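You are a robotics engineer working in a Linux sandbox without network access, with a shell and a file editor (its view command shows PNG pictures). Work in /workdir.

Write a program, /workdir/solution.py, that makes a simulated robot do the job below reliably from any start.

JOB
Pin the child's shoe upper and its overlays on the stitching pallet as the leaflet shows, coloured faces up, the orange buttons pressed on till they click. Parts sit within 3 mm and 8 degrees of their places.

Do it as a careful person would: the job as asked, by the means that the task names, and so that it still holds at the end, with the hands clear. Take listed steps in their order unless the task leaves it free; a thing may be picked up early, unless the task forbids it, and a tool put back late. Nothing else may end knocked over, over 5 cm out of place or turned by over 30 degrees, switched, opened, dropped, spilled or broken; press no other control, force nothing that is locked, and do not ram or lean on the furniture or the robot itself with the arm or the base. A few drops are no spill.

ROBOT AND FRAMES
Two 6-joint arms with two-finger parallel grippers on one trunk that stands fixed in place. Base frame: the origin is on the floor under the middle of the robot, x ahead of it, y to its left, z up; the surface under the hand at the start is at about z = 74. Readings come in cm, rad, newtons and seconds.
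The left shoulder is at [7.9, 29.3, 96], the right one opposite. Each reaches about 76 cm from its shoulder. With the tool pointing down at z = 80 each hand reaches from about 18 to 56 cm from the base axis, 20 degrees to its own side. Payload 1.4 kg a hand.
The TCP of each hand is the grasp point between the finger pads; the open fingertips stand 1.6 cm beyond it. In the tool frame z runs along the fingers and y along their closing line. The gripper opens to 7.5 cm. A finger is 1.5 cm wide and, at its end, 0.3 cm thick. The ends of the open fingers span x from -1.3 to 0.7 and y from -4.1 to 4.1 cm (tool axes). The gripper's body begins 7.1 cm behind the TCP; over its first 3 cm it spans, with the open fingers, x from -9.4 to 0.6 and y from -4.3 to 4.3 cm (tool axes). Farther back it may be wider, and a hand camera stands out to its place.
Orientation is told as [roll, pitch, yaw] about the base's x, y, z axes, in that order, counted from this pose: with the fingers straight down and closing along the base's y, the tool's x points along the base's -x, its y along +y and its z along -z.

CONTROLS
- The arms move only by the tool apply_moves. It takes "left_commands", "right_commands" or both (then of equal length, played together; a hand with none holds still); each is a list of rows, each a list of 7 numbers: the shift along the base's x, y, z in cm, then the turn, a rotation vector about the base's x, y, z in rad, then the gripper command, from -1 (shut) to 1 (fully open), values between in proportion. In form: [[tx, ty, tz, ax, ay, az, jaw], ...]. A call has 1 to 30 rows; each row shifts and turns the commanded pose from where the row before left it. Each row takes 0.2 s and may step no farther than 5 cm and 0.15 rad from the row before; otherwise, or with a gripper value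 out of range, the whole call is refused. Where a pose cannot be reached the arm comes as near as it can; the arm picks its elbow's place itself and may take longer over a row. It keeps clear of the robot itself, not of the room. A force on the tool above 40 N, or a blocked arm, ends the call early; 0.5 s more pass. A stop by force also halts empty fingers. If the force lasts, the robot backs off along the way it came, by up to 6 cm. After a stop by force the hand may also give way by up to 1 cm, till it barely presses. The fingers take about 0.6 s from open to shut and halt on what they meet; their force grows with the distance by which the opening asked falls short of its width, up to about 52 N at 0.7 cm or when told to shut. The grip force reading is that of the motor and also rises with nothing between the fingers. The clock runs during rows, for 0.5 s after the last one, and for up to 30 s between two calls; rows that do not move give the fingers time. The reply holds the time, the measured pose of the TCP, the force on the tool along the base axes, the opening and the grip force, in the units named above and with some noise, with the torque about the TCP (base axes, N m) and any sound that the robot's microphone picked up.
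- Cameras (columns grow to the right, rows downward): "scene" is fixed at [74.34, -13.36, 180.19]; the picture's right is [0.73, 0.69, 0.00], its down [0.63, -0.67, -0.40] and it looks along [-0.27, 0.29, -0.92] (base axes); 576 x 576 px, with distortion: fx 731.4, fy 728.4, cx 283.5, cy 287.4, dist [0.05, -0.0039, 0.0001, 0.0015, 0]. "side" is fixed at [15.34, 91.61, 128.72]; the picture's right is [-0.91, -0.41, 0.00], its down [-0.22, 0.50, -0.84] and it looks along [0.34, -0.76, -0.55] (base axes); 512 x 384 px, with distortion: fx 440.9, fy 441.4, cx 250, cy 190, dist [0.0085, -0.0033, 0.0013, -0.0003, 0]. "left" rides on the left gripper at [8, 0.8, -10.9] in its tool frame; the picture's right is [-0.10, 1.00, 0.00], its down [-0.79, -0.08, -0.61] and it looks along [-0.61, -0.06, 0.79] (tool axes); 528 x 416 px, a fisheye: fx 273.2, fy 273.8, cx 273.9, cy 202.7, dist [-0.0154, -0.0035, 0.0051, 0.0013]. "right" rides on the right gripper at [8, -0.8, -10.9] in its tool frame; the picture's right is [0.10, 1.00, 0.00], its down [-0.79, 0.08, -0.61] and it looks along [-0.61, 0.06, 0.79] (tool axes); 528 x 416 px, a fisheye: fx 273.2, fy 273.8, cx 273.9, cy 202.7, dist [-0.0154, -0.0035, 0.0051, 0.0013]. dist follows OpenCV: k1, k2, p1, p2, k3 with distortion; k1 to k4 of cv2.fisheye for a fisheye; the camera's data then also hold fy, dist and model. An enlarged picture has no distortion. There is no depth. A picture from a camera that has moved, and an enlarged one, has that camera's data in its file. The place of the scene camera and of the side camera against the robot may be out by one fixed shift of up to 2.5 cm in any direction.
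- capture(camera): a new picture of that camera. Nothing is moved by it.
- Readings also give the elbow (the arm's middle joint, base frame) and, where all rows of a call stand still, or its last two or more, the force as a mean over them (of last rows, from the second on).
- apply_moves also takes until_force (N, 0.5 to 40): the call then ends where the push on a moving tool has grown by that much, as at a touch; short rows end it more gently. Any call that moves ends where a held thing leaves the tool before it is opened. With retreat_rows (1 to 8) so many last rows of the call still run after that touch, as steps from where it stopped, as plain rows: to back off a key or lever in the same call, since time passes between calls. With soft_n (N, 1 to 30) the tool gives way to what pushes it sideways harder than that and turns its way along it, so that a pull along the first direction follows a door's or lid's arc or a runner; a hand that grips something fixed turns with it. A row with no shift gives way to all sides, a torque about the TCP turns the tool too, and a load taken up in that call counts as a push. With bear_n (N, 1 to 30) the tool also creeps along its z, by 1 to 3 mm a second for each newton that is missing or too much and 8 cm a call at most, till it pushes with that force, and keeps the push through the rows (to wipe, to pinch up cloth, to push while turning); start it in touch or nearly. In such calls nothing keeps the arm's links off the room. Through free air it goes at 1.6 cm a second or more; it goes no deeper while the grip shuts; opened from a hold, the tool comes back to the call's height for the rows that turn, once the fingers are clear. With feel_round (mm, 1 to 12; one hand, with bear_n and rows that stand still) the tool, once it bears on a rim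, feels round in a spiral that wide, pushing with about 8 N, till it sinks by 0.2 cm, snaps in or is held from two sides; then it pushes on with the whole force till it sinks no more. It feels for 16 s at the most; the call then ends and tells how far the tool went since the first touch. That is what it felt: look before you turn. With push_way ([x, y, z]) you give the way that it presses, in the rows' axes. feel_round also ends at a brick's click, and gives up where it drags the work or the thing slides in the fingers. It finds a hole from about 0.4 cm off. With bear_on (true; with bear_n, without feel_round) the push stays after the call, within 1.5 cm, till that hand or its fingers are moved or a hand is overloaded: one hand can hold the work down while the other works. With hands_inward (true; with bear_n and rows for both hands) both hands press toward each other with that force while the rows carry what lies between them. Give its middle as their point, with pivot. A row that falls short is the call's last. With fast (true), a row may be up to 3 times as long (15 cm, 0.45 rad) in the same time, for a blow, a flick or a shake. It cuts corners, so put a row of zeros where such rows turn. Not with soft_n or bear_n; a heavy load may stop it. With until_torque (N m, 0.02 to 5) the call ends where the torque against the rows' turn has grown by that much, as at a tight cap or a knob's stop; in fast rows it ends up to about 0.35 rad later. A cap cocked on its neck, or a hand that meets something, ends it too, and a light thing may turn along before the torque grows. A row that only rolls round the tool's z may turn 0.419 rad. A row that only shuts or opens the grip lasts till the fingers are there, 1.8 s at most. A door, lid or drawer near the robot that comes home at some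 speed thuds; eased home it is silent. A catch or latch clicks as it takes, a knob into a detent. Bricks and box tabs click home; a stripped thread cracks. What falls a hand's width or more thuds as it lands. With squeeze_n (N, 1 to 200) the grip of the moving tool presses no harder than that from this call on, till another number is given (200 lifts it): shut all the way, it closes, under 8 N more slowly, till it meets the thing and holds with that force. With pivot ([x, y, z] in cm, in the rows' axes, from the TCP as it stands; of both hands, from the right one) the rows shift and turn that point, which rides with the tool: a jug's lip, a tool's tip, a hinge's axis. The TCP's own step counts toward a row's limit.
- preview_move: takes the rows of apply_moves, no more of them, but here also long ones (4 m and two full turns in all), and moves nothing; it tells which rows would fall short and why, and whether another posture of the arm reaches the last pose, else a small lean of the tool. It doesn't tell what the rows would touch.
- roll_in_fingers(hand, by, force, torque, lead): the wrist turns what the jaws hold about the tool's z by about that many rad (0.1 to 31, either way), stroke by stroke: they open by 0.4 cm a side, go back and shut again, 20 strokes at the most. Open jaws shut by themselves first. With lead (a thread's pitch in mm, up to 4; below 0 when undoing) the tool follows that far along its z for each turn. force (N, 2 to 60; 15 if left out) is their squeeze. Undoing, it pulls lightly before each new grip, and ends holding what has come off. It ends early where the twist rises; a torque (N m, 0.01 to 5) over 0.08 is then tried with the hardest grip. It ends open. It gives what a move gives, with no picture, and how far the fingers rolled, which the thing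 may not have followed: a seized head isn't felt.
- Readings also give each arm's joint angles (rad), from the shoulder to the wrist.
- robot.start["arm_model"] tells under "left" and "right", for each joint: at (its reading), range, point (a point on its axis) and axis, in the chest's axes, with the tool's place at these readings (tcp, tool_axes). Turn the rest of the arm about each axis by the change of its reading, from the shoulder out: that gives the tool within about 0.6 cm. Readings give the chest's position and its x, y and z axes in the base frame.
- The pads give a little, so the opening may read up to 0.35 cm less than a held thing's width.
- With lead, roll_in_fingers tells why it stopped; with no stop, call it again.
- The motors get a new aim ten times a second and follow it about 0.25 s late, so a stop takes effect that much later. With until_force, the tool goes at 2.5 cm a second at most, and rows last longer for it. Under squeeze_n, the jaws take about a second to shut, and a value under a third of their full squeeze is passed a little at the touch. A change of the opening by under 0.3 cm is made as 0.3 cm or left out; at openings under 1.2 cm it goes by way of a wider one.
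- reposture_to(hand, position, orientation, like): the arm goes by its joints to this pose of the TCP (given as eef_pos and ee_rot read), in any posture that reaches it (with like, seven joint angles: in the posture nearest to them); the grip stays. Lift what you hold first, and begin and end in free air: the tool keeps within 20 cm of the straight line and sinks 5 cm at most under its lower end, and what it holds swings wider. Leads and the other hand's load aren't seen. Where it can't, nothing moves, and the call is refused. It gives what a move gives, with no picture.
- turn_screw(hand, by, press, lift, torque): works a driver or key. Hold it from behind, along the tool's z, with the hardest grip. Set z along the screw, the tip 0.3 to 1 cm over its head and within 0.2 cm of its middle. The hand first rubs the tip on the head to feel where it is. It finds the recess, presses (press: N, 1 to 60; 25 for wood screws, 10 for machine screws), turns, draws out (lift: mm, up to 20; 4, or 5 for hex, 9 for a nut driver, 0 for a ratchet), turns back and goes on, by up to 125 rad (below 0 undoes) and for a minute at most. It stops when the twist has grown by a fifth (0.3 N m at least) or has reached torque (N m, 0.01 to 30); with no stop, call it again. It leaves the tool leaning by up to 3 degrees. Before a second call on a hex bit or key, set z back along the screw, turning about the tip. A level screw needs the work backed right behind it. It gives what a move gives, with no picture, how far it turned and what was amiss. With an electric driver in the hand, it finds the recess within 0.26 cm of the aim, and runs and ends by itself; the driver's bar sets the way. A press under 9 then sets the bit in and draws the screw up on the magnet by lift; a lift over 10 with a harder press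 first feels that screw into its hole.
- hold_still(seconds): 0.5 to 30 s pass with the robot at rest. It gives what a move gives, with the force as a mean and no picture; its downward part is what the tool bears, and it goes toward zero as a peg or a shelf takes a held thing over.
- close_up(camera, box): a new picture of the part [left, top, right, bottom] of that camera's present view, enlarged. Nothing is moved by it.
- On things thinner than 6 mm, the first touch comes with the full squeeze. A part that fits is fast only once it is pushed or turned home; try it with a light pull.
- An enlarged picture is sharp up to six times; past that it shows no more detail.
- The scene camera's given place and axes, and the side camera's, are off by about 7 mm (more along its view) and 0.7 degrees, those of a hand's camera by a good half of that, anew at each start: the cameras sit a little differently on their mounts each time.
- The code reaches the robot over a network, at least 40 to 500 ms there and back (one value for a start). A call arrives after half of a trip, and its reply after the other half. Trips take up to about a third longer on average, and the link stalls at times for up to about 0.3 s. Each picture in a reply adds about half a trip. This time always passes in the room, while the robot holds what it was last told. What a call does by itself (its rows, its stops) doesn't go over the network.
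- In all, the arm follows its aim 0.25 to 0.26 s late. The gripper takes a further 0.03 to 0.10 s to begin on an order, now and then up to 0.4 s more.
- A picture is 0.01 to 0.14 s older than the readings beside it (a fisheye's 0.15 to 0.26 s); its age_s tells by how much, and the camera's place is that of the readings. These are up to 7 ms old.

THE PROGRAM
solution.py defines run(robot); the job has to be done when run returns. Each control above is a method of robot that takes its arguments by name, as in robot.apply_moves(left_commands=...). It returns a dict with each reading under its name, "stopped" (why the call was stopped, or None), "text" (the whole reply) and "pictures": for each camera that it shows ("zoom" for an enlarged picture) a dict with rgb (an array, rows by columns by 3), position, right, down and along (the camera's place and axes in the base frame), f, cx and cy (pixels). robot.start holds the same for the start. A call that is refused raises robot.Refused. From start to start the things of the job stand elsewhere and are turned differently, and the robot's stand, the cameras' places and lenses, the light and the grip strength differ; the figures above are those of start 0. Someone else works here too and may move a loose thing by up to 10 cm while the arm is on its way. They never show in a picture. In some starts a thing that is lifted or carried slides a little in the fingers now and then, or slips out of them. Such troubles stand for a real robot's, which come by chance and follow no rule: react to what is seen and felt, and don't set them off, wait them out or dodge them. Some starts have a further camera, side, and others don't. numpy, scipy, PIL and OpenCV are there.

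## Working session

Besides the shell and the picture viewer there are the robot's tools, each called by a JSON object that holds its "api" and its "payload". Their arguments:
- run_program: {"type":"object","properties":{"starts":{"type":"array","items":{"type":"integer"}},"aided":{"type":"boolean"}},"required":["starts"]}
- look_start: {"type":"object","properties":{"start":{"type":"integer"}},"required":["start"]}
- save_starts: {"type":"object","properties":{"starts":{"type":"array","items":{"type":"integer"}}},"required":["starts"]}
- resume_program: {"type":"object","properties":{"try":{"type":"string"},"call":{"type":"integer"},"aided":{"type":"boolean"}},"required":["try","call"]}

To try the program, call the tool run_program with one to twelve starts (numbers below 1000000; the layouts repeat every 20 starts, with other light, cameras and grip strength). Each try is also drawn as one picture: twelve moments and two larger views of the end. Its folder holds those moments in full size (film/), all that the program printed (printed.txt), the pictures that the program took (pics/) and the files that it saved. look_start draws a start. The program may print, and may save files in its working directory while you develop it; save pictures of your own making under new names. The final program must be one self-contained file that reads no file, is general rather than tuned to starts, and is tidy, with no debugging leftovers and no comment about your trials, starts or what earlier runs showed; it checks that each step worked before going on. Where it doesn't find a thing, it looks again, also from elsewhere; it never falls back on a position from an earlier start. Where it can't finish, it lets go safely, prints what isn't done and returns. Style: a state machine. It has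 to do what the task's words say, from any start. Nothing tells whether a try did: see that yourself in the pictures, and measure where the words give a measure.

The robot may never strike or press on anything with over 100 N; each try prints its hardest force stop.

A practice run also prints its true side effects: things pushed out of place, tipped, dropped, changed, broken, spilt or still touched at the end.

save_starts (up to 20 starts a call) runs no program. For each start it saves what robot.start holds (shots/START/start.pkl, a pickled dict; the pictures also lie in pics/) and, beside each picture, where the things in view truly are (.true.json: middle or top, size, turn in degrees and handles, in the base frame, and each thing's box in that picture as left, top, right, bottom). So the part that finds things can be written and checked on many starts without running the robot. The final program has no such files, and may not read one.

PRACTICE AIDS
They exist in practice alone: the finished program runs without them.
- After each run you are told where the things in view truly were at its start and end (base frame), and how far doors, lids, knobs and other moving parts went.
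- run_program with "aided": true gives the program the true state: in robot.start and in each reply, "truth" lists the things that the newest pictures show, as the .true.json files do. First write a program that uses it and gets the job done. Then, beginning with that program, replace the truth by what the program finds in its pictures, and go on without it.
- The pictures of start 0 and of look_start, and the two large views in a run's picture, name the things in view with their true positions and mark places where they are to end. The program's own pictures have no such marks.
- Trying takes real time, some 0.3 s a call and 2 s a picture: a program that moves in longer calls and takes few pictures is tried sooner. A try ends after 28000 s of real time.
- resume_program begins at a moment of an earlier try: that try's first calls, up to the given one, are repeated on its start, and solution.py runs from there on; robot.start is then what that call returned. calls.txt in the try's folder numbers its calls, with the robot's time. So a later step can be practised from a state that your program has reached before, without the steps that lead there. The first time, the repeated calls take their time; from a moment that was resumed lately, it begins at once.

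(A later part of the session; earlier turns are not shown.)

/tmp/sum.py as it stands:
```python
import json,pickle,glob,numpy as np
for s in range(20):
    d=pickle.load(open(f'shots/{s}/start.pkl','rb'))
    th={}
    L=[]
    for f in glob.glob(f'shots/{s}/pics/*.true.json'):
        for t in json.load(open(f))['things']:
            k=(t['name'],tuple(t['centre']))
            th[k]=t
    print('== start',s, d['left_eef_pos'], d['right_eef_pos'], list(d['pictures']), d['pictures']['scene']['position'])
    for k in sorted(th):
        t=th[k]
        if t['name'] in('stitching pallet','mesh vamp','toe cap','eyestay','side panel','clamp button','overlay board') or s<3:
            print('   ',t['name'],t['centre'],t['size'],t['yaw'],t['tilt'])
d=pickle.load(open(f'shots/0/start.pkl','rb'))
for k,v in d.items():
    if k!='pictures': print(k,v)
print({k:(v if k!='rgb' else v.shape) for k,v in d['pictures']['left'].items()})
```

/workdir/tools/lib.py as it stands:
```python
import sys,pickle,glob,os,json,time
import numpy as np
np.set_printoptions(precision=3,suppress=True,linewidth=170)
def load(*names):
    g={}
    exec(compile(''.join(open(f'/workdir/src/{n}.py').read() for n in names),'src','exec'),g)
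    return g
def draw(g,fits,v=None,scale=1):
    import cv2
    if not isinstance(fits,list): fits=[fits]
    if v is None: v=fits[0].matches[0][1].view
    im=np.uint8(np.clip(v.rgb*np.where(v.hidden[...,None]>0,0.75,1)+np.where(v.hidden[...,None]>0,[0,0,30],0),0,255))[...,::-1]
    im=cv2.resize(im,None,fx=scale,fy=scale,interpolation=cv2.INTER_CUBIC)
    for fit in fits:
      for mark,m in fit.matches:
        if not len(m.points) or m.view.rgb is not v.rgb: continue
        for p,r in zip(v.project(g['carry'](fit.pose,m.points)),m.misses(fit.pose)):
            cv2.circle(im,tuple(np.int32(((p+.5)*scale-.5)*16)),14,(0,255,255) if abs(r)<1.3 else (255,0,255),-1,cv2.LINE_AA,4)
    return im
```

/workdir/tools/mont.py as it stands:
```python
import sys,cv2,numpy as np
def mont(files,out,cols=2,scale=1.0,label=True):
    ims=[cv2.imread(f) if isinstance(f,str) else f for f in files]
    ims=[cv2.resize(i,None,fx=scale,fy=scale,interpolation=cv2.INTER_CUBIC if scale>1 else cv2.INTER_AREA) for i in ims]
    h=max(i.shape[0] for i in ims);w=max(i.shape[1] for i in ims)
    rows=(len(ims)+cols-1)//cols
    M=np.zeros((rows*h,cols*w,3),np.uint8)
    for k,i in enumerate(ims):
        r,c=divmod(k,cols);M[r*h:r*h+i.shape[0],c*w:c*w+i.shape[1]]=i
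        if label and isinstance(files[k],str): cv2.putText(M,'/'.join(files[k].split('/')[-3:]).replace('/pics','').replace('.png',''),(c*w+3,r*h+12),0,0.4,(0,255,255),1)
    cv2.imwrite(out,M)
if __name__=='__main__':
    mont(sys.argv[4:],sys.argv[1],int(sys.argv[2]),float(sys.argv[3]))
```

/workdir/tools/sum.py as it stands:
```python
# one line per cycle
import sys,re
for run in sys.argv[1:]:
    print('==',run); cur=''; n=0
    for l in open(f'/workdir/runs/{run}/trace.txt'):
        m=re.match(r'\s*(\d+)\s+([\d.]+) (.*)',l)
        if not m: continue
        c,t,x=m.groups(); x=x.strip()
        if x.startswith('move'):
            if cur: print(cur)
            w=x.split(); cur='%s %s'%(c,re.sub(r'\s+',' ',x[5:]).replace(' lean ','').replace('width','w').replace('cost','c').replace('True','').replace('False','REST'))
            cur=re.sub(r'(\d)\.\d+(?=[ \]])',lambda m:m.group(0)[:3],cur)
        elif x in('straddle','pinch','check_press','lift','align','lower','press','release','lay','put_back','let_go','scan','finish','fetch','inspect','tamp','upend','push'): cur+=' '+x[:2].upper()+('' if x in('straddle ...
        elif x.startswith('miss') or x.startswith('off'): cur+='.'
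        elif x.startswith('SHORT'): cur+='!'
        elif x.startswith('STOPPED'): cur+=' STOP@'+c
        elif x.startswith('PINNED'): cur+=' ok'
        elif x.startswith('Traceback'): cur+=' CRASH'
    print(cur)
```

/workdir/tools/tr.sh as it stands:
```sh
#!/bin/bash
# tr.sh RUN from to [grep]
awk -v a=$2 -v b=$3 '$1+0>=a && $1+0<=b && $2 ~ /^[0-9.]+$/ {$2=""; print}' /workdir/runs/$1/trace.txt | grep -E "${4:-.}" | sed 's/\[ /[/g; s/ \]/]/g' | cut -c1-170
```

{"api": "run_program", "payload": {"starts": [200,201,202,203,204,205,206,207,208,209,210,211]}}

```text
start 200: the program ran to its end; ended at 844 s after 522 calls; force stops 0; side effects: none; picture: runs/016_start200/film.png
truly, at the start (base frame, cm): stitching pallet middle [46.2, 23.2, 75.2], turned -90.0 degrees; mesh vamp middle [49.4, 48.4, 75.9], turned -96.0 degrees; toe cap middle [58.6, -0.8, 75.7], turned -91.0 degrees; eyestay middle [45.3, -0.6, 75.7], turned -1.0 degrees; side panel middle [51.1, 3.7, 75.7], turned 89.0 degrees; eyestay middle [40.3, -0.5, 75.7], turned -1.0 degrees; side panel middle [50.9, -5.1, 75.7], turned -91.0 degrees; clamp button middle [36.3, 49.6, 74.6], turned 86.0 degrees; clamp button middle [33.6, 0.9, 74.6], turned -170.0 degrees; clamp button middle [32.4, 6.6, 74.6], turned -66.0 degrees; last heel middle [40.5, -19.0, 77.0], turned -98.0 degrees; cleat middle [37.5, 68.4, 75.7], turned -90.0 degrees; vamp rest middle [49.0, 48.4, 74.8], turned -96.0 degrees; short stud middle [42.5, 68.4, 75.8], turned -90.0 degrees; short stud middle [37.5, 73.6, 75.8], turned -90.0 degrees; overlay board middle [49.8, -0.7, 74.8], turned -91.0 degrees
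truly, at the end (base frame, cm): stitching pallet middle [46.2, 23.2, 75.2], turned -90.0 degrees; mesh vamp middle [46.7, 23.1, 75.2], turned -90.0 degrees; toe cap middle [40.5, 23.1, 75.5], turned -90.0 degrees; eyestay middle [49.5, 20.3, 75.5], turned 94.0 degrees; side panel middle [50.9, 29.7, 75.5], turned 99.0 degrees; eyestay middle [49.5, 26.0, 75.5], turned 86.0 degrees; side panel middle [51.0, 16.7, 75.5], turned -98.0 degrees; clamp button middle [50.8, 15.5, 76.3], turned 98.0 degrees; clamp button middle [50.8, 30.8, 76.3], turned -156.0 degrees; clamp button middle [39.0, 23.2, 76.3], turned -109.0 degrees; cleat middle [37.5, 68.4, 75.7], turned -90.0 degrees; thumb screw middle [38.0, -41.8, 77.3], turned -90.0 degrees; short stud middle [37.5, 73.6, 75.8], turned -90.0 degrees; last forepart middle [45.5, -59.3, 76.2], turned -86.0 degrees; parts block middle [38.0, -39.0, 76.1], turned -90.0 degrees; short stud middle [42.5, 68.4, 75.8], turned -90.0 degrees

start 201: the program ran to its end; ended at 1016 s after 600 calls; force stops 0; side effects: none; picture: runs/016_start201/film.png
truly, at the start (base frame, cm): stitching pallet middle [53.6, 6.2, 75.2], turned -88.0 degrees; mesh vamp middle [49.8, 34.5, 75.9], turned -80.0 degrees; toe cap middle [60.5, -16.9, 75.7], turned -92.0 degrees; eyestay middle [47.3, -16.4, 75.7], turned -2.0 degrees; side panel middle [53.2, -12.2, 75.7], turned 88.0 degrees; eyestay middle [42.3, -16.2, 75.7], turned -2.0 degrees; side panel middle [52.9, -21.0, 75.7], turned -92.0 degrees; clamp button middle [38.1, 1.6, 74.6], turned 103.0 degrees; clamp button middle [37.8, -4.7, 74.6], turned -99.0 degrees; clamp button middle [35.9, 27.5, 74.6], turned 147.0 degrees; cleat middle [42.5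, 53.4, 75.7], turned -90.0 degrees; short stud middle [42.5, 58.6, 75.8], turned -90.0 degrees; short stud middle [47.5, 53.4, 75.8], turned -90.0 degrees; cleat middle [47.5, 58.6, 75.7], turned -90.0 degrees; cleat middle [52.5, 53.4, 75.7], turned -90.0 degrees; long stud middle [52.5, 58.6, 76.0], turned -90.0 degrees
truly, at the end (base frame, cm): stitching pallet middle [53.6, 6.2, 75.2], turned -88.0 degrees; mesh vamp middle [54.1, 6.3, 75.2], turned -88.0 degrees; toe cap middle [47.9, 6.1, 75.5], turned -88.0 degrees; eyestay middle [57.1, 3.6, 75.5], turned -85.0 degrees; side panel middle [58.3, 13.0, 75.5], turned 100.0 degrees; eyestay middle [56.9, 9.2, 75.5], turned 88.0 degrees; side panel middle [58.6, -0.1, 75.5], turned -97.0 degrees; clamp button middle [58.0, 14.0, 76.3], turned 90.0 degrees; clamp button middle [58.5, -1.3, 76.3], turned -144.0 degrees; clamp button middle [46.4, 6.0, 76.3], turned 15.0 degrees; cleat middle [42.5, 53.4, 75.7], turned -90.0 degrees; short stud middle [42.5, 58.6, 75.8], turned -90.0 degrees; thumb screw middle [43.0, -56.8, 77.3], turned -90.0 degrees; last thimble middle [43.0, -51.2, 77.3], turned -90.0 degrees; parts block middle [43.0, -54.0, 76.1], turned -90.0 degrees; short stud middle [47.5, 53.4, 75.8], turned -90.0 degrees

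start 202: the program ran to its end; ended at 1694 s after 1168 calls; force stops 0; side effects: none; picture: runs/016_start202/film.png
truly, at the start (base frame, cm): stitching pallet middle [46.5, 16.5, 75.2], turned -84.0 degrees; mesh vamp middle [51.5, 44.7, 75.9], turned -87.0 degrees; toe cap middle [61.8, -8.1, 75.7], turned -88.0 degrees; eyestay middle [48.5, -8.4, 75.7], turned 2.0 degrees; side panel middle [54.1, -3.9, 75.7], turned 92.0 degrees; eyestay middle [43.5, -8.6, 75.7], turned 2.0 degrees; side panel middle [54.4, -12.7, 75.7], turned -88.0 degrees; clamp button middle [44.4, 32.1, 74.6], turned 106.0 degrees; clamp button middle [33.3, 34.7, 74.6], turned -54.0 degrees; clamp button middle [34.9, -0.9, 74.6], turned 134.0 degrees; thumb screw middle [38.0, -46.8, 77.3], turned -90.0 degrees; last thimble middle [38.0, -41.2, 77.3], turned -90.0 degrees; parts block middle [38.0, -44.0, 76.1], turned -90.0 degrees; last heel middle [40.5, -24.0, 77.0], turned -98.0 degrees; last stand middle [52.5, -44.0, 75.7], turned -180.0 degrees; last forepart middle [45.5, -64.2, 76.2], turned -86.0 degrees
truly, at the end (base frame, cm): stitching pallet middle [46.6, 16.5, 75.2], turned -84.0 degrees; mesh vamp middle [47.1, 16.5, 75.2], turned -84.0 degrees; toe cap middle [40.8, 15.8, 75.5], turned -84.0 degrees; eyestay middle [50.2, 13.9, 75.5], turned 100.0 degrees; side panel middle [50.7, 23.5, 75.5], turned 100.0 degrees; eyestay middle [49.6, 19.6, 75.5], turned 92.0 degrees; side panel middle [52.0, 10.5, 75.5], turned -92.0 degrees; clamp button middle [50.4, 24.5, 76.3], turned 38.0 degrees; clamp button middle [39.4, 15.7, 76.3], turned -60.0 degrees; clamp button middle [51.9, 9.3, 76.3], turned 155.0 degrees; thumb screw middle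 [38.0, -46.8, 77.3], turned -90.0 degrees; cleat middle [37.5, 63.4, 75.7], turned -90.0 degrees; parts block middle [38.0, -44.0, 76.1], turned -90.0 degrees; last thimble middle [38.0, -41.2, 77.3], turned -90.0 degrees; short stud middle [37.5, 68.6, 75.8], turned -90.0 degrees; short stud middle [42.5, 63.4, 75.8], turned -90.0 degrees

start 203: the program ran to its end; ended at 863 s after 635 calls; force stops 0; side effects: none; picture: runs/016_start203/film.png
truly, at the start (base frame, cm): stitching pallet middle [52.4, 15.6, 75.2], turned -88.0 degrees; mesh vamp middle [56.6, 44.1, 75.9], turned -105.0 degrees; toe cap middle [60.4, -7.7, 75.7], turned -89.0 degrees; eyestay middle [47.1, -7.9, 75.7], turned 1.0 degrees; side panel middle [52.8, -3.4, 75.7], turned 91.0 degrees; eyestay middle [42.1, -7.9, 75.7], turned 1.0 degrees; side panel middle [52.9, -12.2, 75.7], turned -89.0 degrees; clamp button middle [41.4, 41.8, 74.6], turned 87.0 degrees; clamp button middle [58.1, 31.2, 74.6], turned -86.0 degrees; clamp button middle [34.6, 7.2, 74.6], turned -7.0 degrees; last heel middle [45.5, -24.0, 77.0], turned -98.0 degrees; overlay board middle [51.6, -7.8, 74.8], turned -89.0 degrees; cleat middle [42.5, 63.4, 75.7], turned -90.0 degrees; last thimble middle [43.0, -41.2, 77.3], turned -90.0 degrees; instep block middle [59.3, -24.1, 75.3], turned -84.0 degrees; short stud middle [42.5, 68.6, 75.8], turned -90.0 degrees
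truly, at the end (base frame, cm): stitching pallet middle [52.4, 15.6, 75.2], turned -88.0 degrees; mesh vamp middle [52.9, 15.7, 75.2], turned -88.0 degrees; toe cap middle [46.6, 15.5, 75.5], turned -87.0 degrees; eyestay middle [55.8, 12.9, 75.5], turned 96.0 degrees; side panel middle [57.0, 22.4, 75.5], turned 100.0 degrees; eyestay middle [55.6, 18.6, 75.5], turned 88.0 degrees; side panel middle [57.5, 9.3, 75.5], turned -95.0 degrees; clamp button middle [56.7, 23.4, 76.3], turned 44.0 degrees; clamp button middle [57.3, 8.2, 76.3], turned -160.0 degrees; clamp button middle [45.2, 15.3, 76.3], turned -48.0 degrees; thumb screw middle [43.0, -46.8, 77.3], turned -90.0 degrees; cleat middle [42.5, 63.4, 75.7], turned -90.0 degrees; short stud middle [42.5, 68.6, 75.8], turned -90.0 degrees; parts block middle [43.0, -44.0, 76.1], turned -90.0 degrees; last thimble middle [43.0, -41.2, 77.3], turned -90.0 degrees; short stud middle [47.5, 63.4, 75.8], turned -90.0 degrees

start 204: the program ran to its end; ended at 870 s after 617 calls; force stops 0; side effects: none; picture: runs/016_start204/film.png
truly, at the start (base frame, cm): stitching pallet middle [45.4, 12.2, 75.2], turned -92.0 degrees; mesh vamp middle [50.7, 38.4, 75.9], turned -83.0 degrees; toe cap middle [54.9, -13.0, 75.7], turned -86.0 degrees; eyestay middle [41.7, -14.0, 75.7], turned 4.0 degrees; side panel middle [47.0, -9.2, 75.7], turned 94.0 degrees; eyestay middle [36.7, -14.4, 75.7], turned 4.0 degrees; side panel middle [47.7, -18.0, 75.7], turned -86.0 degrees; clamp button middle [35.1, 32.7, 74.6], turned 22.0 degrees; clamp button middle [31.1, 27.5, 74.6], turned -60.0 degrees; clamp button middle [29.8, 8.7, 74.6], turned 81.0 degrees; last thimble middle [33.0,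 -46.2, 77.3], turned -90.0 degrees; thumb screw middle [33.0, -51.8, 77.3], turned -90.0 degrees; parts block middle [33.0, -49.0, 76.1], turned -90.0 degrees; last heel middle [35.5, -29.0, 77.0], turned -98.0 degrees; last stand middle [47.5, -49.0, 75.7], turned -180.0 degrees; last forepart middle [40.5, -69.3, 76.2], turned -86.0 degrees
truly, at the end (base frame, cm): stitching pallet middle [45.4, 12.2, 75.2], turned -92.0 degrees; mesh vamp middle [45.9, 12.2, 75.2], turned -92.0 degrees; toe cap middle [39.6, 12.4, 75.5], turned -91.0 degrees; eyestay middle [48.6, 9.2, 75.5], turned 92.0 degrees; side panel middle [50.4, 18.6, 75.5], turned 96.0 degrees; eyestay middle [48.8, 14.8, 75.5], turned 84.0 degrees; side panel middle [50.0, 5.5, 75.5], turned -100.0 degrees; clamp button middle [50.3, 19.7, 76.3], turned 34.0 degrees; clamp button middle [49.8, 4.4, 76.3], turned 167.0 degrees; clamp button middle [38.2, 12.4, 76.3], turned 92.0 degrees; thumb screw middle [33.0, -51.8, 77.3], turned -90.0 degrees; cleat middle [32.5, 58.4, 75.7], turned -90.0 degrees; short stud middle [32.5, 63.6, 75.8], turned -90.0 degrees; last thimble middle [33.0, -46.2, 77.3], turned -90.0 degrees; parts block middle [33.0, -49.0, 76.1], turned -90.0 degrees; short stud middle [37.5, 58.4, 75.8], turned -90.0 degrees

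start 205: the program ran to its end; ended at 790 s after 554 calls; force stops 0; side effects: none; picture: runs/016_start205/film.png
truly, at the start (base frame, cm): stitching pallet middle [41.2, 22.9, 75.2], turned -89.0 degrees; mesh vamp middle [44.5, 47.8, 75.9], turned -95.0 degrees; toe cap middle [57.1, -2.8, 75.7], turned -85.0 degrees; eyestay middle [43.9, -4.0, 75.7], turned 5.0 degrees; side panel middle [49.2, 0.9, 75.7], turned 95.0 degrees; eyestay middle [39.0, -4.5, 75.7], turned 5.0 degrees; side panel middle [50.0, -7.9, 75.7], turned -85.0 degrees; clamp button middle [29.1, 45.8, 74.6], turned -125.0 degrees; clamp button middle [24.5, 40.6, 74.6], turned -105.0 degrees; clamp button middle [29.7, -7.1, 74.6], turned -78.0 degrees; thumb screw middle [33.0, -41.8, 77.3], turned -90.0 degrees; last thimble middle [33.0, -36.2, 77.3], turned -90.0 degrees; parts block middle [33.0, -39.0, 76.1], turned -90.0 degrees; last stand middle [47.5, -39.0, 75.7], turned -180.0 degrees; last heel middle [35.5, -19.0, 77.0], turned -98.0 degrees; last forepart middle [40.5, -59.2, 76.2], turned -86.0 degrees
truly, at the end (base frame, cm): stitching pallet middle [41.2, 22.9, 75.2], turned -89.0 degrees; mesh vamp middle [41.8, 23.0, 75.2], turned -89.0 degrees; toe cap middle [35.5, 22.9, 75.5], turned -89.0 degrees; eyestay middle [44.5, 20.2, 75.5], turned 94.0 degrees; side panel middle [46.0, 29.6, 75.5], turned 99.0 degrees; eyestay middle [44.5, 25.8, 75.5], turned 87.0 degrees; side panel middle [46.2, 16.5, 75.5], turned -97.0 degrees; clamp button middle [34.0, 22.8, 76.3], turned -170.0 degrees; clamp button middle [45.7, 30.7, 76.3], turned -89.0 degrees; clamp button middle [46.0, 15.4, 76.3], turned -92.0 degrees; thumb screw middle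 [33.0, -41.8, 77.3], turned -90.0 degrees; cleat middle [32.5, 68.4, 75.7], turned -90.0 degrees; short stud middle [32.5, 73.6, 75.8], turned -90.0 degrees; parts block middle [33.0, -39.0, 76.1], turned -90.0 degrees; last thimble middle [33.0, -36.2, 77.3], turned -90.0 degrees; short stud middle [37.5, 68.4, 75.8], turned -90.0 degrees

start 206: the program ran to its end; ended at 768 s after 591 calls; force stops 0; side effects: none; picture: runs/016_start206/film.png
truly, at the start (base frame, cm): stitching pallet middle [43.6, 10.9, 75.2], turned -89.0 degrees; mesh vamp middle [36.2, 37.6, 75.9], turned -92.0 degrees; toe cap middle [55.5, -12.7, 75.7], turned -85.0 degrees; eyestay middle [42.3, -13.8, 75.7], turned 5.0 degrees; side panel middle [47.6, -9.0, 75.7], turned 95.0 degrees; eyestay middle [37.3, -14.3, 75.7], turned 5.0 degrees; side panel middle [48.3, -17.7, 75.7], turned -85.0 degrees; clamp button middle [27.4, 19.2, 74.6], turned 126.0 degrees; clamp button middle [25.3, -5.3, 74.6], turned -2.0 degrees; clamp button middle [59.0, 7.8, 74.6], turned -18.0 degrees; last heel middle [35.5, -29.0, 77.0], turned -98.0 degrees; overlay board middle [46.8, -13.5, 74.8], turned -85.0 degrees; instep block middle [49.3, -29.1, 75.3], turned -84.0 degrees; vamp rest middle [35.7, 37.6, 74.8], turned -92.0 degrees; last thimble middle [33.0, -46.2, 77.3], turned -90.0 degrees; parts block middle [33.0, -49.0, 76.1], turned -90.0 degrees
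truly, at the end (base frame, cm): stitching pallet middle [43.7, 10.9, 75.2], turned -89.0 degrees; mesh vamp middle [44.2, 10.8, 75.2], turned -89.0 degrees; toe cap middle [37.9, 10.6, 75.5], turned -89.0 degrees; eyestay middle [47.1, 8.1, 75.5], turned 96.0 degrees; side panel middle [48.4, 17.5, 75.5], turned 99.0 degrees; eyestay middle [47.0, 13.7, 75.5], turned 88.0 degrees; side panel middle [48.6, 4.5, 75.5], turned -96.0 degrees; clamp button middle [36.5, 10.7, 76.3], turned -9.0 degrees; clamp button middle [48.1, 18.6, 76.3], turned 44.0 degrees; clamp button middle [48.5, 3.3, 76.3], turned -67.0 degrees; thumb screw middle [33.0, -51.8, 77.3], turned -90.0 degrees; last thimble middle [33.0, -46.2, 77.3], turned -90.0 degrees; cleat middle [32.5, 58.4, 75.7], turned -90.0 degrees; parts block middle [33.0, -49.0, 76.1], turned -90.0 degrees; short stud middle [37.5, 58.4, 75.8], turned -90.0 degrees; vamp rest middle [35.7, 37.7, 74.8], turned -92.0 degrees

start 207: the program ran to its end; ended at 742 s after 540 calls; force stops 0; side effects: none; picture: runs/016_start207/film.png
truly, at the start (base frame, cm): stitching pallet middle [49.7, 1.8, 75.2], turned -97.0 degrees; mesh vamp middle [47.0, 30.4, 75.9], turned -64.0 degrees; toe cap middle [59.3, -22.6, 75.7], turned -86.0 degrees; eyestay middle [46.1, -23.5, 75.7], turned 4.0 degrees; side panel middle [51.5, -18.8, 75.7], turned 94.0 degrees; eyestay middle [41.2, -23.9, 75.7], turned 4.0 degrees; side panel middle [52.1, -27.5, 75.7], turned -86.0 degrees; clamp button middle [30.0, -12.2, 74.6], turned 10.0 degrees; clamp button middle [31.7, 4.3, 74.6], turned 150.0 degrees; clamp button middle [33.4, -17.6, 74.6], turned -129.0 degrees; last heel middle [40.5, -39.0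, 77.0], turned -98.0 degrees; overlay board middle [50.6, -23.2, 74.8], turned -86.0 degrees; vamp rest middle [46.6, 30.2, 74.8], turned -64.0 degrees; instep block middle [54.3, -39.1, 75.3], turned -84.0 degrees; last thimble middle [38.0, -56.2, 77.3], turned -90.0 degrees; parts block middle [38.0, -59.0, 76.1], turned -90.0 degrees
truly, at the end (base frame, cm): stitching pallet middle [49.7, 1.8, 75.2], turned -97.0 degrees; mesh vamp middle [50.3, 1.8, 75.2], turned -97.0 degrees; toe cap middle [44.0, 2.5, 75.5], turned -96.0 degrees; eyestay middle [53.2, 4.2, 75.5], turned -101.0 degrees; side panel middle [55.3, 7.7, 75.5], turned 91.0 degrees; eyestay middle [52.7, -1.3, 75.5], turned -93.0 degrees; side panel middle [53.7, -5.2, 75.5], turned -105.0 degrees; clamp button middle [55.2, 8.8, 76.3], turned 20.0 degrees; clamp button middle [42.6, 2.6, 76.3], turned 129.0 degrees; clamp button middle [53.4, -6.3, 76.3], turned -178.0 degrees; thumb screw middle [38.0, -61.8, 77.3], turned -90.0 degrees; short stud middle [37.5, 53.6, 75.8], turned -90.0 degrees; last thimble middle [38.0, -56.2, 77.3], turned -90.0 degrees; cleat middle [37.5, 48.4, 75.7], turned -90.0 degrees; parts block middle [38.0, -59.0, 76.1], turned -90.0 degrees; cleat middle [42.5, 53.6, 75.7], turned -90.0 degrees

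start 208: the program ran to its end; ended at 801 s after 616 calls; force stops 0; side effects: none; picture: runs/016_start208/film.png
truly, at the start (base frame, cm): stitching pallet middle [48.6, 20.6, 75.2], turned -89.0 degrees; mesh vamp middle [38.6, 49.3, 75.9], turned -106.0 degrees; toe cap middle [58.2, -2.0, 75.7], turned -90.0 degrees; eyestay middle [45.0, -2.0, 75.7], turned 0.0 degrees; side panel middle [50.7, 2.4, 75.7], turned 90.0 degrees; eyestay middle [40.0, -2.0, 75.7], turned 0.0 degrees; side panel middle [50.7, -6.4, 75.7], turned -90.0 degrees; clamp button middle [57.9, 42.6, 74.6], turned -1.0 degrees; clamp button middle [32.4, 33.8, 74.6], turned 124.0 degrees; clamp button middle [54.0, 39.8, 74.6], turned 71.0 degrees; thumb screw middle [38.0, -41.8, 77.3], turned -90.0 degrees; last thimble middle [38.0, -36.2, 77.3], turned -90.0 degrees; parts block middle [38.0, -39.0, 76.1], turned -90.0 degrees; last forepart middle [45.5, -59.2, 76.2], turned -86.0 degrees; last stand middle [52.5, -39.0, 75.7], turned -180.0 degrees; last heel middle [40.5, -19.0, 77.0], turned -98.0 degrees
truly, at the end (base frame, cm): stitching pallet middle [48.7, 20.6, 75.2], turned -89.0 degrees; mesh vamp middle [49.2, 20.5, 75.2], turned -89.0 degrees; toe cap middle [42.9, 20.4, 75.5], turned -88.0 degrees; eyestay middle [52.1, 18.0, 75.5], turned 95.0 degrees; side panel middle [53.4, 27.2, 75.5], turned 99.0 degrees; eyestay middle [52.0, 23.5, 75.5], turned 87.0 degrees; side panel middle [53.7, 14.2, 75.5], turned -97.0 degrees; clamp button middle [53.1, 28.3, 76.3], turned -46.0 degrees; clamp button middle [41.5, 20.4, 76.3], turned 113.0 degrees; clamp button middle [53.5, 13.1, 76.3], turned -2.0 degrees; vamp rest middle [38.1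, 49.5, 74.8], turned -106.0 degrees; cleat middle [37.5, 68.4, 75.7], turned -90.0 degrees; thumb screw middle [38.0, -41.8, 77.3], turned -90.0 degrees; short stud middle [37.5, 73.6, 75.8], turned -90.0 degrees; parts block middle [38.0, -39.0, 76.1], turned -90.0 degrees; short stud middle [42.5, 68.4, 75.8], turned -90.0 degrees

start 209: the program ran to its end; ended at 812 s after 598 calls; force stops 0; side effects: none; picture: runs/016_start209/film.png
truly, at the start (base frame, cm): stitching pallet middle [44.0, 6.0, 75.2], turned -89.0 degrees; mesh vamp middle [41.2, 31.0, 75.9], turned -83.0 degrees; toe cap middle [49.4, -19.1, 75.7], turned -87.0 degrees; eyestay middle [36.1, -19.7, 75.7], turned 3.0 degrees; side panel middle [41.6, -15.1, 75.7], turned 93.0 degrees; eyestay middle [31.1, -19.9, 75.7], turned 3.0 degrees; side panel middle [42.0, -23.9, 75.7], turned -87.0 degrees; clamp button middle [55.7, 21.4, 74.6], turned -13.0 degrees; clamp button middle [26.8, 21.8, 74.6], turned -107.0 degrees; clamp button middle [28.7, -4.7, 74.6], turned -115.0 degrees; overlay board middle [40.6, -19.5, 74.8], turned -87.0 degrees; vamp rest middle [40.7, 31.0, 74.8], turned -83.0 degrees; last heel middle [35.5, -34.0, 77.0], turned -98.0 degrees; instep block middle [49.3, -34.1, 75.3], turned -84.0 degrees; leaflet middle [71.1, 5.4, 87.3], turned -94.0 degrees; last thimble middle [33.0, -51.2, 77.3], turned -90.0 degrees
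truly, at the end (base frame, cm): stitching pallet middle [44.0, 6.0, 75.2], turned -89.0 degrees; mesh vamp middle [44.5, 5.9, 75.2], turned -89.0 degrees; toe cap middle [38.2, 5.9, 75.5], turned -89.0 degrees; eyestay middle [47.4, 3.2, 75.5], turned -85.0 degrees; side panel middle [48.8, 12.6, 75.5], turned 99.0 degrees; eyestay middle [47.3, 8.8, 75.5], turned 87.0 degrees; side panel middle [48.9, -0.5, 75.5], turned -96.0 degrees; clamp button middle [48.5, 13.7, 76.3], turned -57.0 degrees; clamp button middle [36.8, 5.9, 76.3], turned 119.0 degrees; clamp button middle [48.7, -1.6, 76.3], turned -161.0 degrees; thumb screw middle [33.0, -56.8, 77.3], turned -90.0 degrees; last thimble middle [33.0, -51.2, 77.3], turned -90.0 degrees; short stud middle [32.5, 58.6, 75.8], turned -90.0 degrees; cleat middle [32.5, 53.4, 75.7], turned -90.0 degrees; parts block middle [33.0, -54.0, 76.1], turned -90.0 degrees; cleat middle [37.5, 58.6, 75.7], turned -90.0 degrees

start 210: the program ran to its end; ended at 482 s after 300 calls; force stops 0; side effects: none; picture: runs/016_start210/film.png
truly, at the start (base frame, cm): stitching pallet middle [45.8, 11.0, 75.2], turned -91.0 degrees; mesh vamp middle [47.3, 40.5, 75.9], turned -95.0 degrees; toe cap middle [61.6, -11.4, 75.7], turned -84.0 degrees; eyestay middle [48.4, -12.7, 75.7], turned 6.0 degrees; side panel middle [53.6, -7.8, 75.7], turned 96.0 degrees; eyestay middle [43.4, -13.2, 75.7], turned 6.0 degrees; side panel middle [54.5, -16.5, 75.7], turned -84.0 degrees; clamp button middle [35.3, 26.5, 74.6], turned 23.0 degrees; clamp button middle [33.1, 36.7, 74.6], turned -45.0 degrees; clamp button middle [32.7, -16.0, 74.6], turned -56.0 degrees; thumb screw middle [38.0, -51.8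, 77.3], turned -90.0 degrees; last thimble middle [38.0, -46.2, 77.3], turned -90.0 degrees; parts block middle [38.0, -49.0, 76.1], turned -90.0 degrees; last stand middle [52.5, -49.0, 75.7], turned -180.0 degrees; last heel middle [40.5, -29.0, 77.0], turned -98.0 degrees; last forepart middle [45.5, -69.3, 76.2], turned -86.0 degrees
truly, at the end (base frame, cm): stitching pallet middle [45.8, 11.0, 75.2], turned -91.0 degrees; mesh vamp middle [46.3, 10.9, 75.2], turned -91.0 degrees; toe cap middle [62.1, -11.5, 75.6], turned -85.0 degrees; eyestay middle [48.4, -12.7, 75.7], turned 6.0 degrees; side panel middle [53.6, -7.8, 75.7], turned 96.0 degrees; eyestay middle [43.4, -13.2, 75.7], turned 6.0 degrees; side panel middle [54.5, -16.5, 75.7], turned -84.0 degrees; clamp button middle [35.3, 26.5, 74.6], turned 23.0 degrees; clamp button middle [33.1, 36.7, 74.6], turned -45.0 degrees; clamp button middle [32.7, -16.0, 74.6], turned -56.0 degrees; thumb screw middle [38.0, -51.8, 77.3], turned -90.0 degrees; cleat middle [37.5, 58.4, 75.7], turned -90.0 degrees; short stud middle [37.5, 63.6, 75.8], turned -90.0 degrees; last thimble middle [38.0, -46.2, 77.3], turned -90.0 degrees; parts block middle [38.0, -49.0, 76.1], turned -90.0 degrees; short stud middle [42.5, 58.4, 75.8], turned -90.0 degrees
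The toe cap or its place is out of reach.
The toe cap or its place is out of reach.
Not done: the toe cap is not pinned.
Not done: the eyestay is not pinned.
Not done: the eyestay is not pinned.
Not done: the side panel is not pinned.
Not done: the side panel is not pinned.
Not done: the button is not pinned.
Not done: the button is not pinned.
Not done: the button is not pinned.

start 211: the program ran to its end; ended at 806 s after 607 calls; force stops 0; side effects: none; picture: runs/016_start211/film.png
truly, at the start (base frame, cm): stitching pallet middle [58.6, 22.7, 75.2], turned 179.0 degrees; mesh vamp middle [54.5, 47.8, 75.9], turned -88.0 degrees; toe cap middle [57.3, -2.3, 75.7], turned -90.0 degrees; eyestay middle [44.1, -2.4, 75.7], turned 0.0 degrees; side panel middle [49.8, 2.1, 75.7], turned 90.0 degrees; eyestay middle [39.1, -2.4, 75.7], turned 0.0 degrees; side panel middle [49.8, -6.7, 75.7], turned -90.0 degrees; clamp button middle [39.3, 38.7, 74.6], turned 0.0 degrees; clamp button middle [40.6, 22.4, 74.6], turned 178.0 degrees; clamp button middle [38.0, 11.0, 74.6], turned -11.0 degrees; thumb screw middle [43.0, -41.8, 77.3], turned -90.0 degrees; last thimble middle [43.0, -36.2, 77.3], turned -90.0 degrees; parts block middle [43.0, -39.0, 76.1], turned -90.0 degrees; overlay board middle [48.6, -2.3, 74.8], turned -90.0 degrees; last heel middle [45.5, -19.0, 77.0], turned -98.0 degrees; last forepart middle [50.5, -59.3, 76.2], turned -86.0 degrees
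truly, at the end (base frame, cm): stitching pallet middle [58.6, 22.7, 75.2], turned 179.0 degrees; mesh vamp middle [58.7, 22.2, 75.2], turned 179.0 degrees; toe cap middle [58.8, 28.5, 75.5], turned 179.0 degrees; eyestay middle [61.4, 19.3, 75.5], turned 175.0 degrees; side panel middle [52.0, 18.0, 75.5], turned 171.0 degrees; eyestay middle [55.8, 19.4, 75.5], turned 3.0 degrees; side panel middle [65.1, 17.8, 75.5], turned 7.0 degrees; clamp button middle [50.9, 18.2, 76.3], turned -47.0 degrees; clamp button middle [58.8, 29.9, 76.3], turned 132.0 degrees; clamp button middle [66.2, 17.9, 76.3], turned 61.0 degrees; thumb screw middle [43.0, -41.8, 77.3], turned -90.0 degrees; cleat middle [42.5, 68.4, 75.7], turned -90.0 degrees; parts block middle [43.0, -39.0, 76.1], turned -90.0 degrees; last thimble middle [43.0, -36.2, 77.3], turned -90.0 degrees; short stud middle [42.5, 73.6, 75.8], turned -90.0 degrees
```

```bash
cd /workdir; python3 tools/sum.py 016_start210 016_start202 | cut -c1-170; bash tools/tr.sh 016_start210 60 300 | cut -c1-150 | head -120
```

```text
== 016_start210
31 vamp left10 w 6.7 c 1.5 [45.3 41.3] -> [44.4 11.5]  ST. PI LI AL... LO.. RE ok
76 toe cap right36 w 3.1 c 9.4 [ 58.7 -11.0] -> [37.2 11.5]  ST. PI LET
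102 toe cap right36 w 3.1 c 10.0 [ 59.2 -11.0] -> [37.2 11.5]  ST. PI LET
130 toe cap right36 w 3.1 c 10.2 [ 59.4 -11.1] -> [37.2 11.5]  SCA
220 toe cap right36 w 3.1 c 10.2 [ 59.4 -11.1] -> [37.2 11.5]  SCA FIN
== 016_start202
25 vamp left10 w 6.8 c 1.6 [50.4 47.2] -> [45.9 18.9]  ST. PI LI AL.... LO.. AL... LO.. RE ok
165 toe cap right36 w 3.1 c 11.8 [59.7 -5.6] -> [38.7 18.2]  ST. PI LI AL... LO.. RE ok
220 eyestay left20 w 1.8 c 3.1 [42.9 -6.2] -> [48.9 22.0]  ST. PI LI AL.... LO.. AL.... LO.. RE ok
330 eyestay left36 w 1.8 c 6.8 [48.0 -6.0] -> [49.5 16.4]  ST.. PI LI AL.... LO.. RE ok
436 side panel left36 w 4.2 c 6.8 [53.6 -1.4] -> [50.1 25.9]  ST. PI LI AL... LO.. RE ok
488 side panel right20 w 4.2 c 10.1 [ 53.8 -10.3] -> [33.0 -5.2] REST ST. PI LI LAY LET
526 side panel left20 w 4.2 c 2.1 [32.6 -4.7 ] -> [51.4 12.8]  ST. PI LI AL... LO.. RE ok
578 button left10 w 2.0 c 1.6 [32.8 37.1] -> [38.7 18.2]  ST. PI LI AL... LO.. AL.. LO.. PRE RE ok
670 button left10 w 2.0 c 1.7 [43.9 34.5] -> [49.8 27.0]  ST. PI LI AL... LO.. AL.. LO.. PRE RE ok
748 button left20 w 2.0 c 2.3 [34.3 1.5] -> [51.3 11.7]  ST. PI LI AL... LO.. AL.. LO.. AL.... LO.. AL.. LO.. AL.. LO.. AL... LO.. PUT LAY LET
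1053 button left20 w 2.0 c 2.3 [31.7 -2.0] -> [51.3 11.7]  ST. PI LI AL..... LO.. PRE RE ok FIN
60  part [44.42 11.53 77.06] tilt [-0.1 -0.] moved [-0. -0. 0.] [(137, 148)]
60  pallet [44.42 11.59 75.] [(87, 87), (0, 0), (7, 7)] doubt 0.017 True
60  miss [0.07 0.] mean [0.06 0.] z 1.67 1.69
60  lower
60  miss [0.07 0.] mean [0.06 0.] z 1.67 1.69
63  force [-0.6, 0.6, 1.5]
65  part [44.47 11.48 76.17] tilt [-0.1 -0.1] moved [-0.01 -0. 0.] [(142, 148)]
65  pallet [44.43 11.53 75.] [(98, 98), (0, 0), (9, 10)] doubt 0.013 True
65  miss [0.06 0.04] mean [0.05 0.04] z 0.77 0.82
65  release
71  part [44.47 11.55 75.38] tilt [-0.2 0.] moved [0.05 -0.01 -0.] [(184, 184)]
71  pallet [44.4 11.63 75.04] [(114, 114), (0, 0), (0, 0)] doubt 0.017 True
71  seat [0.08 0.06 -0.04] 0.11 -0.03
71  PINNED vamp
71  begin_part
71  survey
75  scene pallet [44.42 11.57 74.81] 0.98
76  spot toe cap [58.79 -11.03 76.07] -84 tilt 1 0.95
76  away 5.7 False
76  plan
76  move toe cap right lean 36 width 3.15 cost 9.4 [58.79 -11.03] -> [37.23 11.59] True
76  reach
81  spot toe cap [60.16 -12.11 76.46] -84 tilt 2 0.85
81  straddle
85  part [59.96 -12.12 76.34] tilt [-2.3 2.2] moved [-0.2 -0.01 -0.12] [(198, 211), (0, 0)]
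85  off [0.18 0.02 1.42] [0. 0.02 0.05]
89  at grip [0.5 0.15 -0.09] [-3.7, -0.3, 0.6]
89  pinch
90  gap 3.02 width 3.15
92  rivals [0.28 0.1 0.73 0.73 0.73 0.73 0.73]
92  part [60.4 -12.06 76.48] tilt [-5. 3.4] moved [0.51 0. 0.59] [(111, 161), (36, 36)]
92  overhang 0.83
92  let_go
96  survey
101  scene pallet [44.42 11.56 74.81] 0.98
102  spot toe cap [59.26 -11.09 76.02] -83 tilt 1 0.95
102  away 5.2 False
102  plan
102  move toe cap right lean 36 width 3.15 cost 10.0 [59.26 -11.09] -> [37.23 11.59] True
102  reach
106  spot toe cap [60.74 -12.13 76.45] -82 tilt 2 0.85
106  straddle
111  part [60.71 -12.07 76.4] tilt [-2.3 2.3] moved [-0.02 0.05 -0.04] [(205, 220), (0, 0)]
111  off [-0. 0.02 1.13] [0. 0.01 0.06]
117  at grip [0.11 0.13 0.04] [-2.4, -0.8, 0.6]
117  pinch
118  gap 2.95 width 3.15
120  rivals [0.41 0.37 0.89 0.89 0.89 0.89 0.89]
120  part [60.75 -11.99 76.64] tilt [16.4 4.3] moved [0.05 0.05 0.58] [(144, 161), (35, 36)]
120  overhang 0.84
120  let_go
124  survey
129  scene pallet [44.42 11.56 74.82] 0.98
130  rivals [0.34 0.34 0.97 0.97 0.97 0.97 0.97]
130  spot toe cap [59.44 -11.13 76.36] -84 tilt 20 0.97
130  away 5.0 False
130  plan
130  move toe cap right lean 36 width 3.15 cost 10.2 [59.44 -11.13] -> [37.23 11.59] True
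130  reach
134  spot toe cap [60.92 -12.3 76.76] -84 tilt 17 0.97
134  plan
134  survey
139  scene pallet [44.42 11.57 74.81] 0.98
140  rivals [0.31 0.29 0.33 0.39 0.41 0.42 0.45]
140  spot toe cap [74.92 11.8 76.93] -122 tilt 15 0.45
141  rivals [0.22 0.21 0.22 0.23 0.24 0.23 0.24]
141  spot toe cap [63.73 17.47 75.91] -106 tilt 0 0.22
141  scan
145  rivals [0.3 0.24 0.31 0.3 0.32 0.33 0.31]
145  spot toe cap [63.66 28.81 74.94] -116 tilt 5 0.30
146  rivals [0.31 0.27 0.31 0.31 0.34 0.37 0.37]
146  spot toe cap [62.64 16.25 75.96] -82 tilt 4 0.31
151  rivals [0.32 0.3 0.33 0.34 0.35 0.36 0.35]
151  spot toe cap [36.46 19.36 75.13] -142 tilt 2 0.32
152  rivals [0.14 0.16 0.18 0.18 0.18 0.18 0.22]
152  spot toe cap [30.45 24.46 73.55] -148 tilt 1 0.16
156  rivals [0.3 0.27 0.31 0.34 0.29 0.33 0.3]
156  spot toe cap [60.25 0.43 76.07] 43 tilt 6 0.30
157  rivals [0.21 0.11 0.23 0.24 0.27 0.2 0.25]
157  spot toe cap [44.33 -2.93 74.14] 178 tilt 3 0.21
158  rivals [0.23 0.19 0.21 0.22 0.23 0.22 0.21]
158  spot toe cap [55.3 2.16 76.34] 54 tilt 2 0.23
162  rivals [0.36 0.36 0.36 0.36 0.35 0.34 0.34]
162  spot toe cap [34.62 10.91 74.23] -91 tilt 5 0.36
163  rivals [0.17 0.15 0.17 0.17 0.17 0.19 0.19]
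163  spot toe cap [30.38 23.43 73.79] -147 tilt 2 0.17
164  rivals [0.15 0.1 0.26 0.26 0.26 0.27 0.26]
164  spot toe cap [15.53 10.71 76.12] -130 tilt 56 0.27
168  rivals [0.33 0.24 0.32 0.34 0.31 0.31 0.31]
168  spot toe cap [60.59 38.56 75.63] -105 tilt 5 0.33
169  rivals [0.14 0.15 0.15 0.15 0.15 0.15 0.15]
169  spot toe cap [54.2 56.39 73.53] 1 tilt 2 0.15
170  rivals [0.17 0.16 0.19 0.19 0.19 0.18 0.19]
170  spot toe cap [37.79 55.33 77.42] -2 tilt 2 0.17
174  rivals [0.19 0.21 0.2 0.22 0.2 0.23 0.24]
174  spot toe cap [43.86 50.69 77.07] 178 tilt 2 0.21
175  rivals [0.2 0.2 0.27 0.25 0.25 0.31 0.26]
175  spot toe cap [42.89 55.43 75.86] -6 tilt 26 0.31
181  rivals [0.22 0.24 0.29 0.29 0.28 0.28 0.3]
181  spot toe cap [52.31 -18.02 73.9] -28 tilt 5 0.24
182  rivals [0.23 0.19 0.29 0.29 0.26 0.28 0.26]
182  spot toe cap [52.64 -14.21 76.37] -86 tilt 6 0.23
187  rivals [0.23 0.17 0.26 0.28 0.29 0.28 0.3]
187  spot toe cap [42.13 -45.13 74.34] 150 tilt 3 0.23
188  rivals [0.18 0.16 0.17 0.23 0.25 0.24 0.25]
188  spot toe cap [47.56 -37.04 73.56] 26 tilt 3 0.18
189  rivals [0.26 0.17 0.26 0.26 0.26 0.27 0.27]
189  spot toe cap [42.21 -27.07 76.89] 161 tilt 6 0.26
194  rivals [0.23 0.2 0.23 0.23 0.23 0.26 0.27]
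194  spot toe cap [58.47 -9.21 73.84] 5 tilt 2 0.23
195  rivals [0.23 0.21 0.25 0.22 0.24 0.22 0.22]
195  spot toe cap [47.22 -4.59 76.69] 166 tilt 5 0.23
196  rivals [0.22 0.22 0.23 0.25 0.27 0.25 0.24]
196  spot toe cap [61.52 -1.2 75.88] 48 tilt 2 0.22
200  rivals [0.22 0.13 0.23 0.23 0.23 0.25 0.23]
200  spot toe cap [45.81 -4.03 75.14] 173 tilt 8 0.22
201  rivals [0.2 0.19 0.26 0.25 0.24 0.27 0.26]
201  spot toe cap [44.4 -7.22 76.08] -128 tilt 2 0.20
202  rivals [0.12 0.13 0.16 0.13 0.16 0.14 0.23]
202  spot toe cap [40.73 -4.91 75.81] -172 tilt 14 0.23
```

```bash
cd /workdir && cat tools/pics.py; PYTHONPATH=$PYTHONPATH:tools python3 tools/pics.py 016_start210 4 0.75 80 81 84 85 91 92 119 120 129 130 133 134
```

```text
from lib import *
import cv2
from mont import mont
st,log=pickle.load(open(f'runs/{sys.argv[1]}/rec.pkl','rb'))
base=int(open(f'runs/{sys.argv[1]}/trace.txt').read().split()[0])
ims=[]
for i in map(int,sys.argv[4:]):
    while not log[i-base-1][2].get('pictures'): i-=1
    im=cv2.imdecode(list(log[i-base-1][2]['pictures'].values())[0]['rgb'],1); cv2.putText(im,str(i),(4,18),0,.6,(0,255,255),2); ims.append(im)
mont(ims,'/tmp/m.png',int(sys.argv[2]),float(sys.argv[3]))
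```

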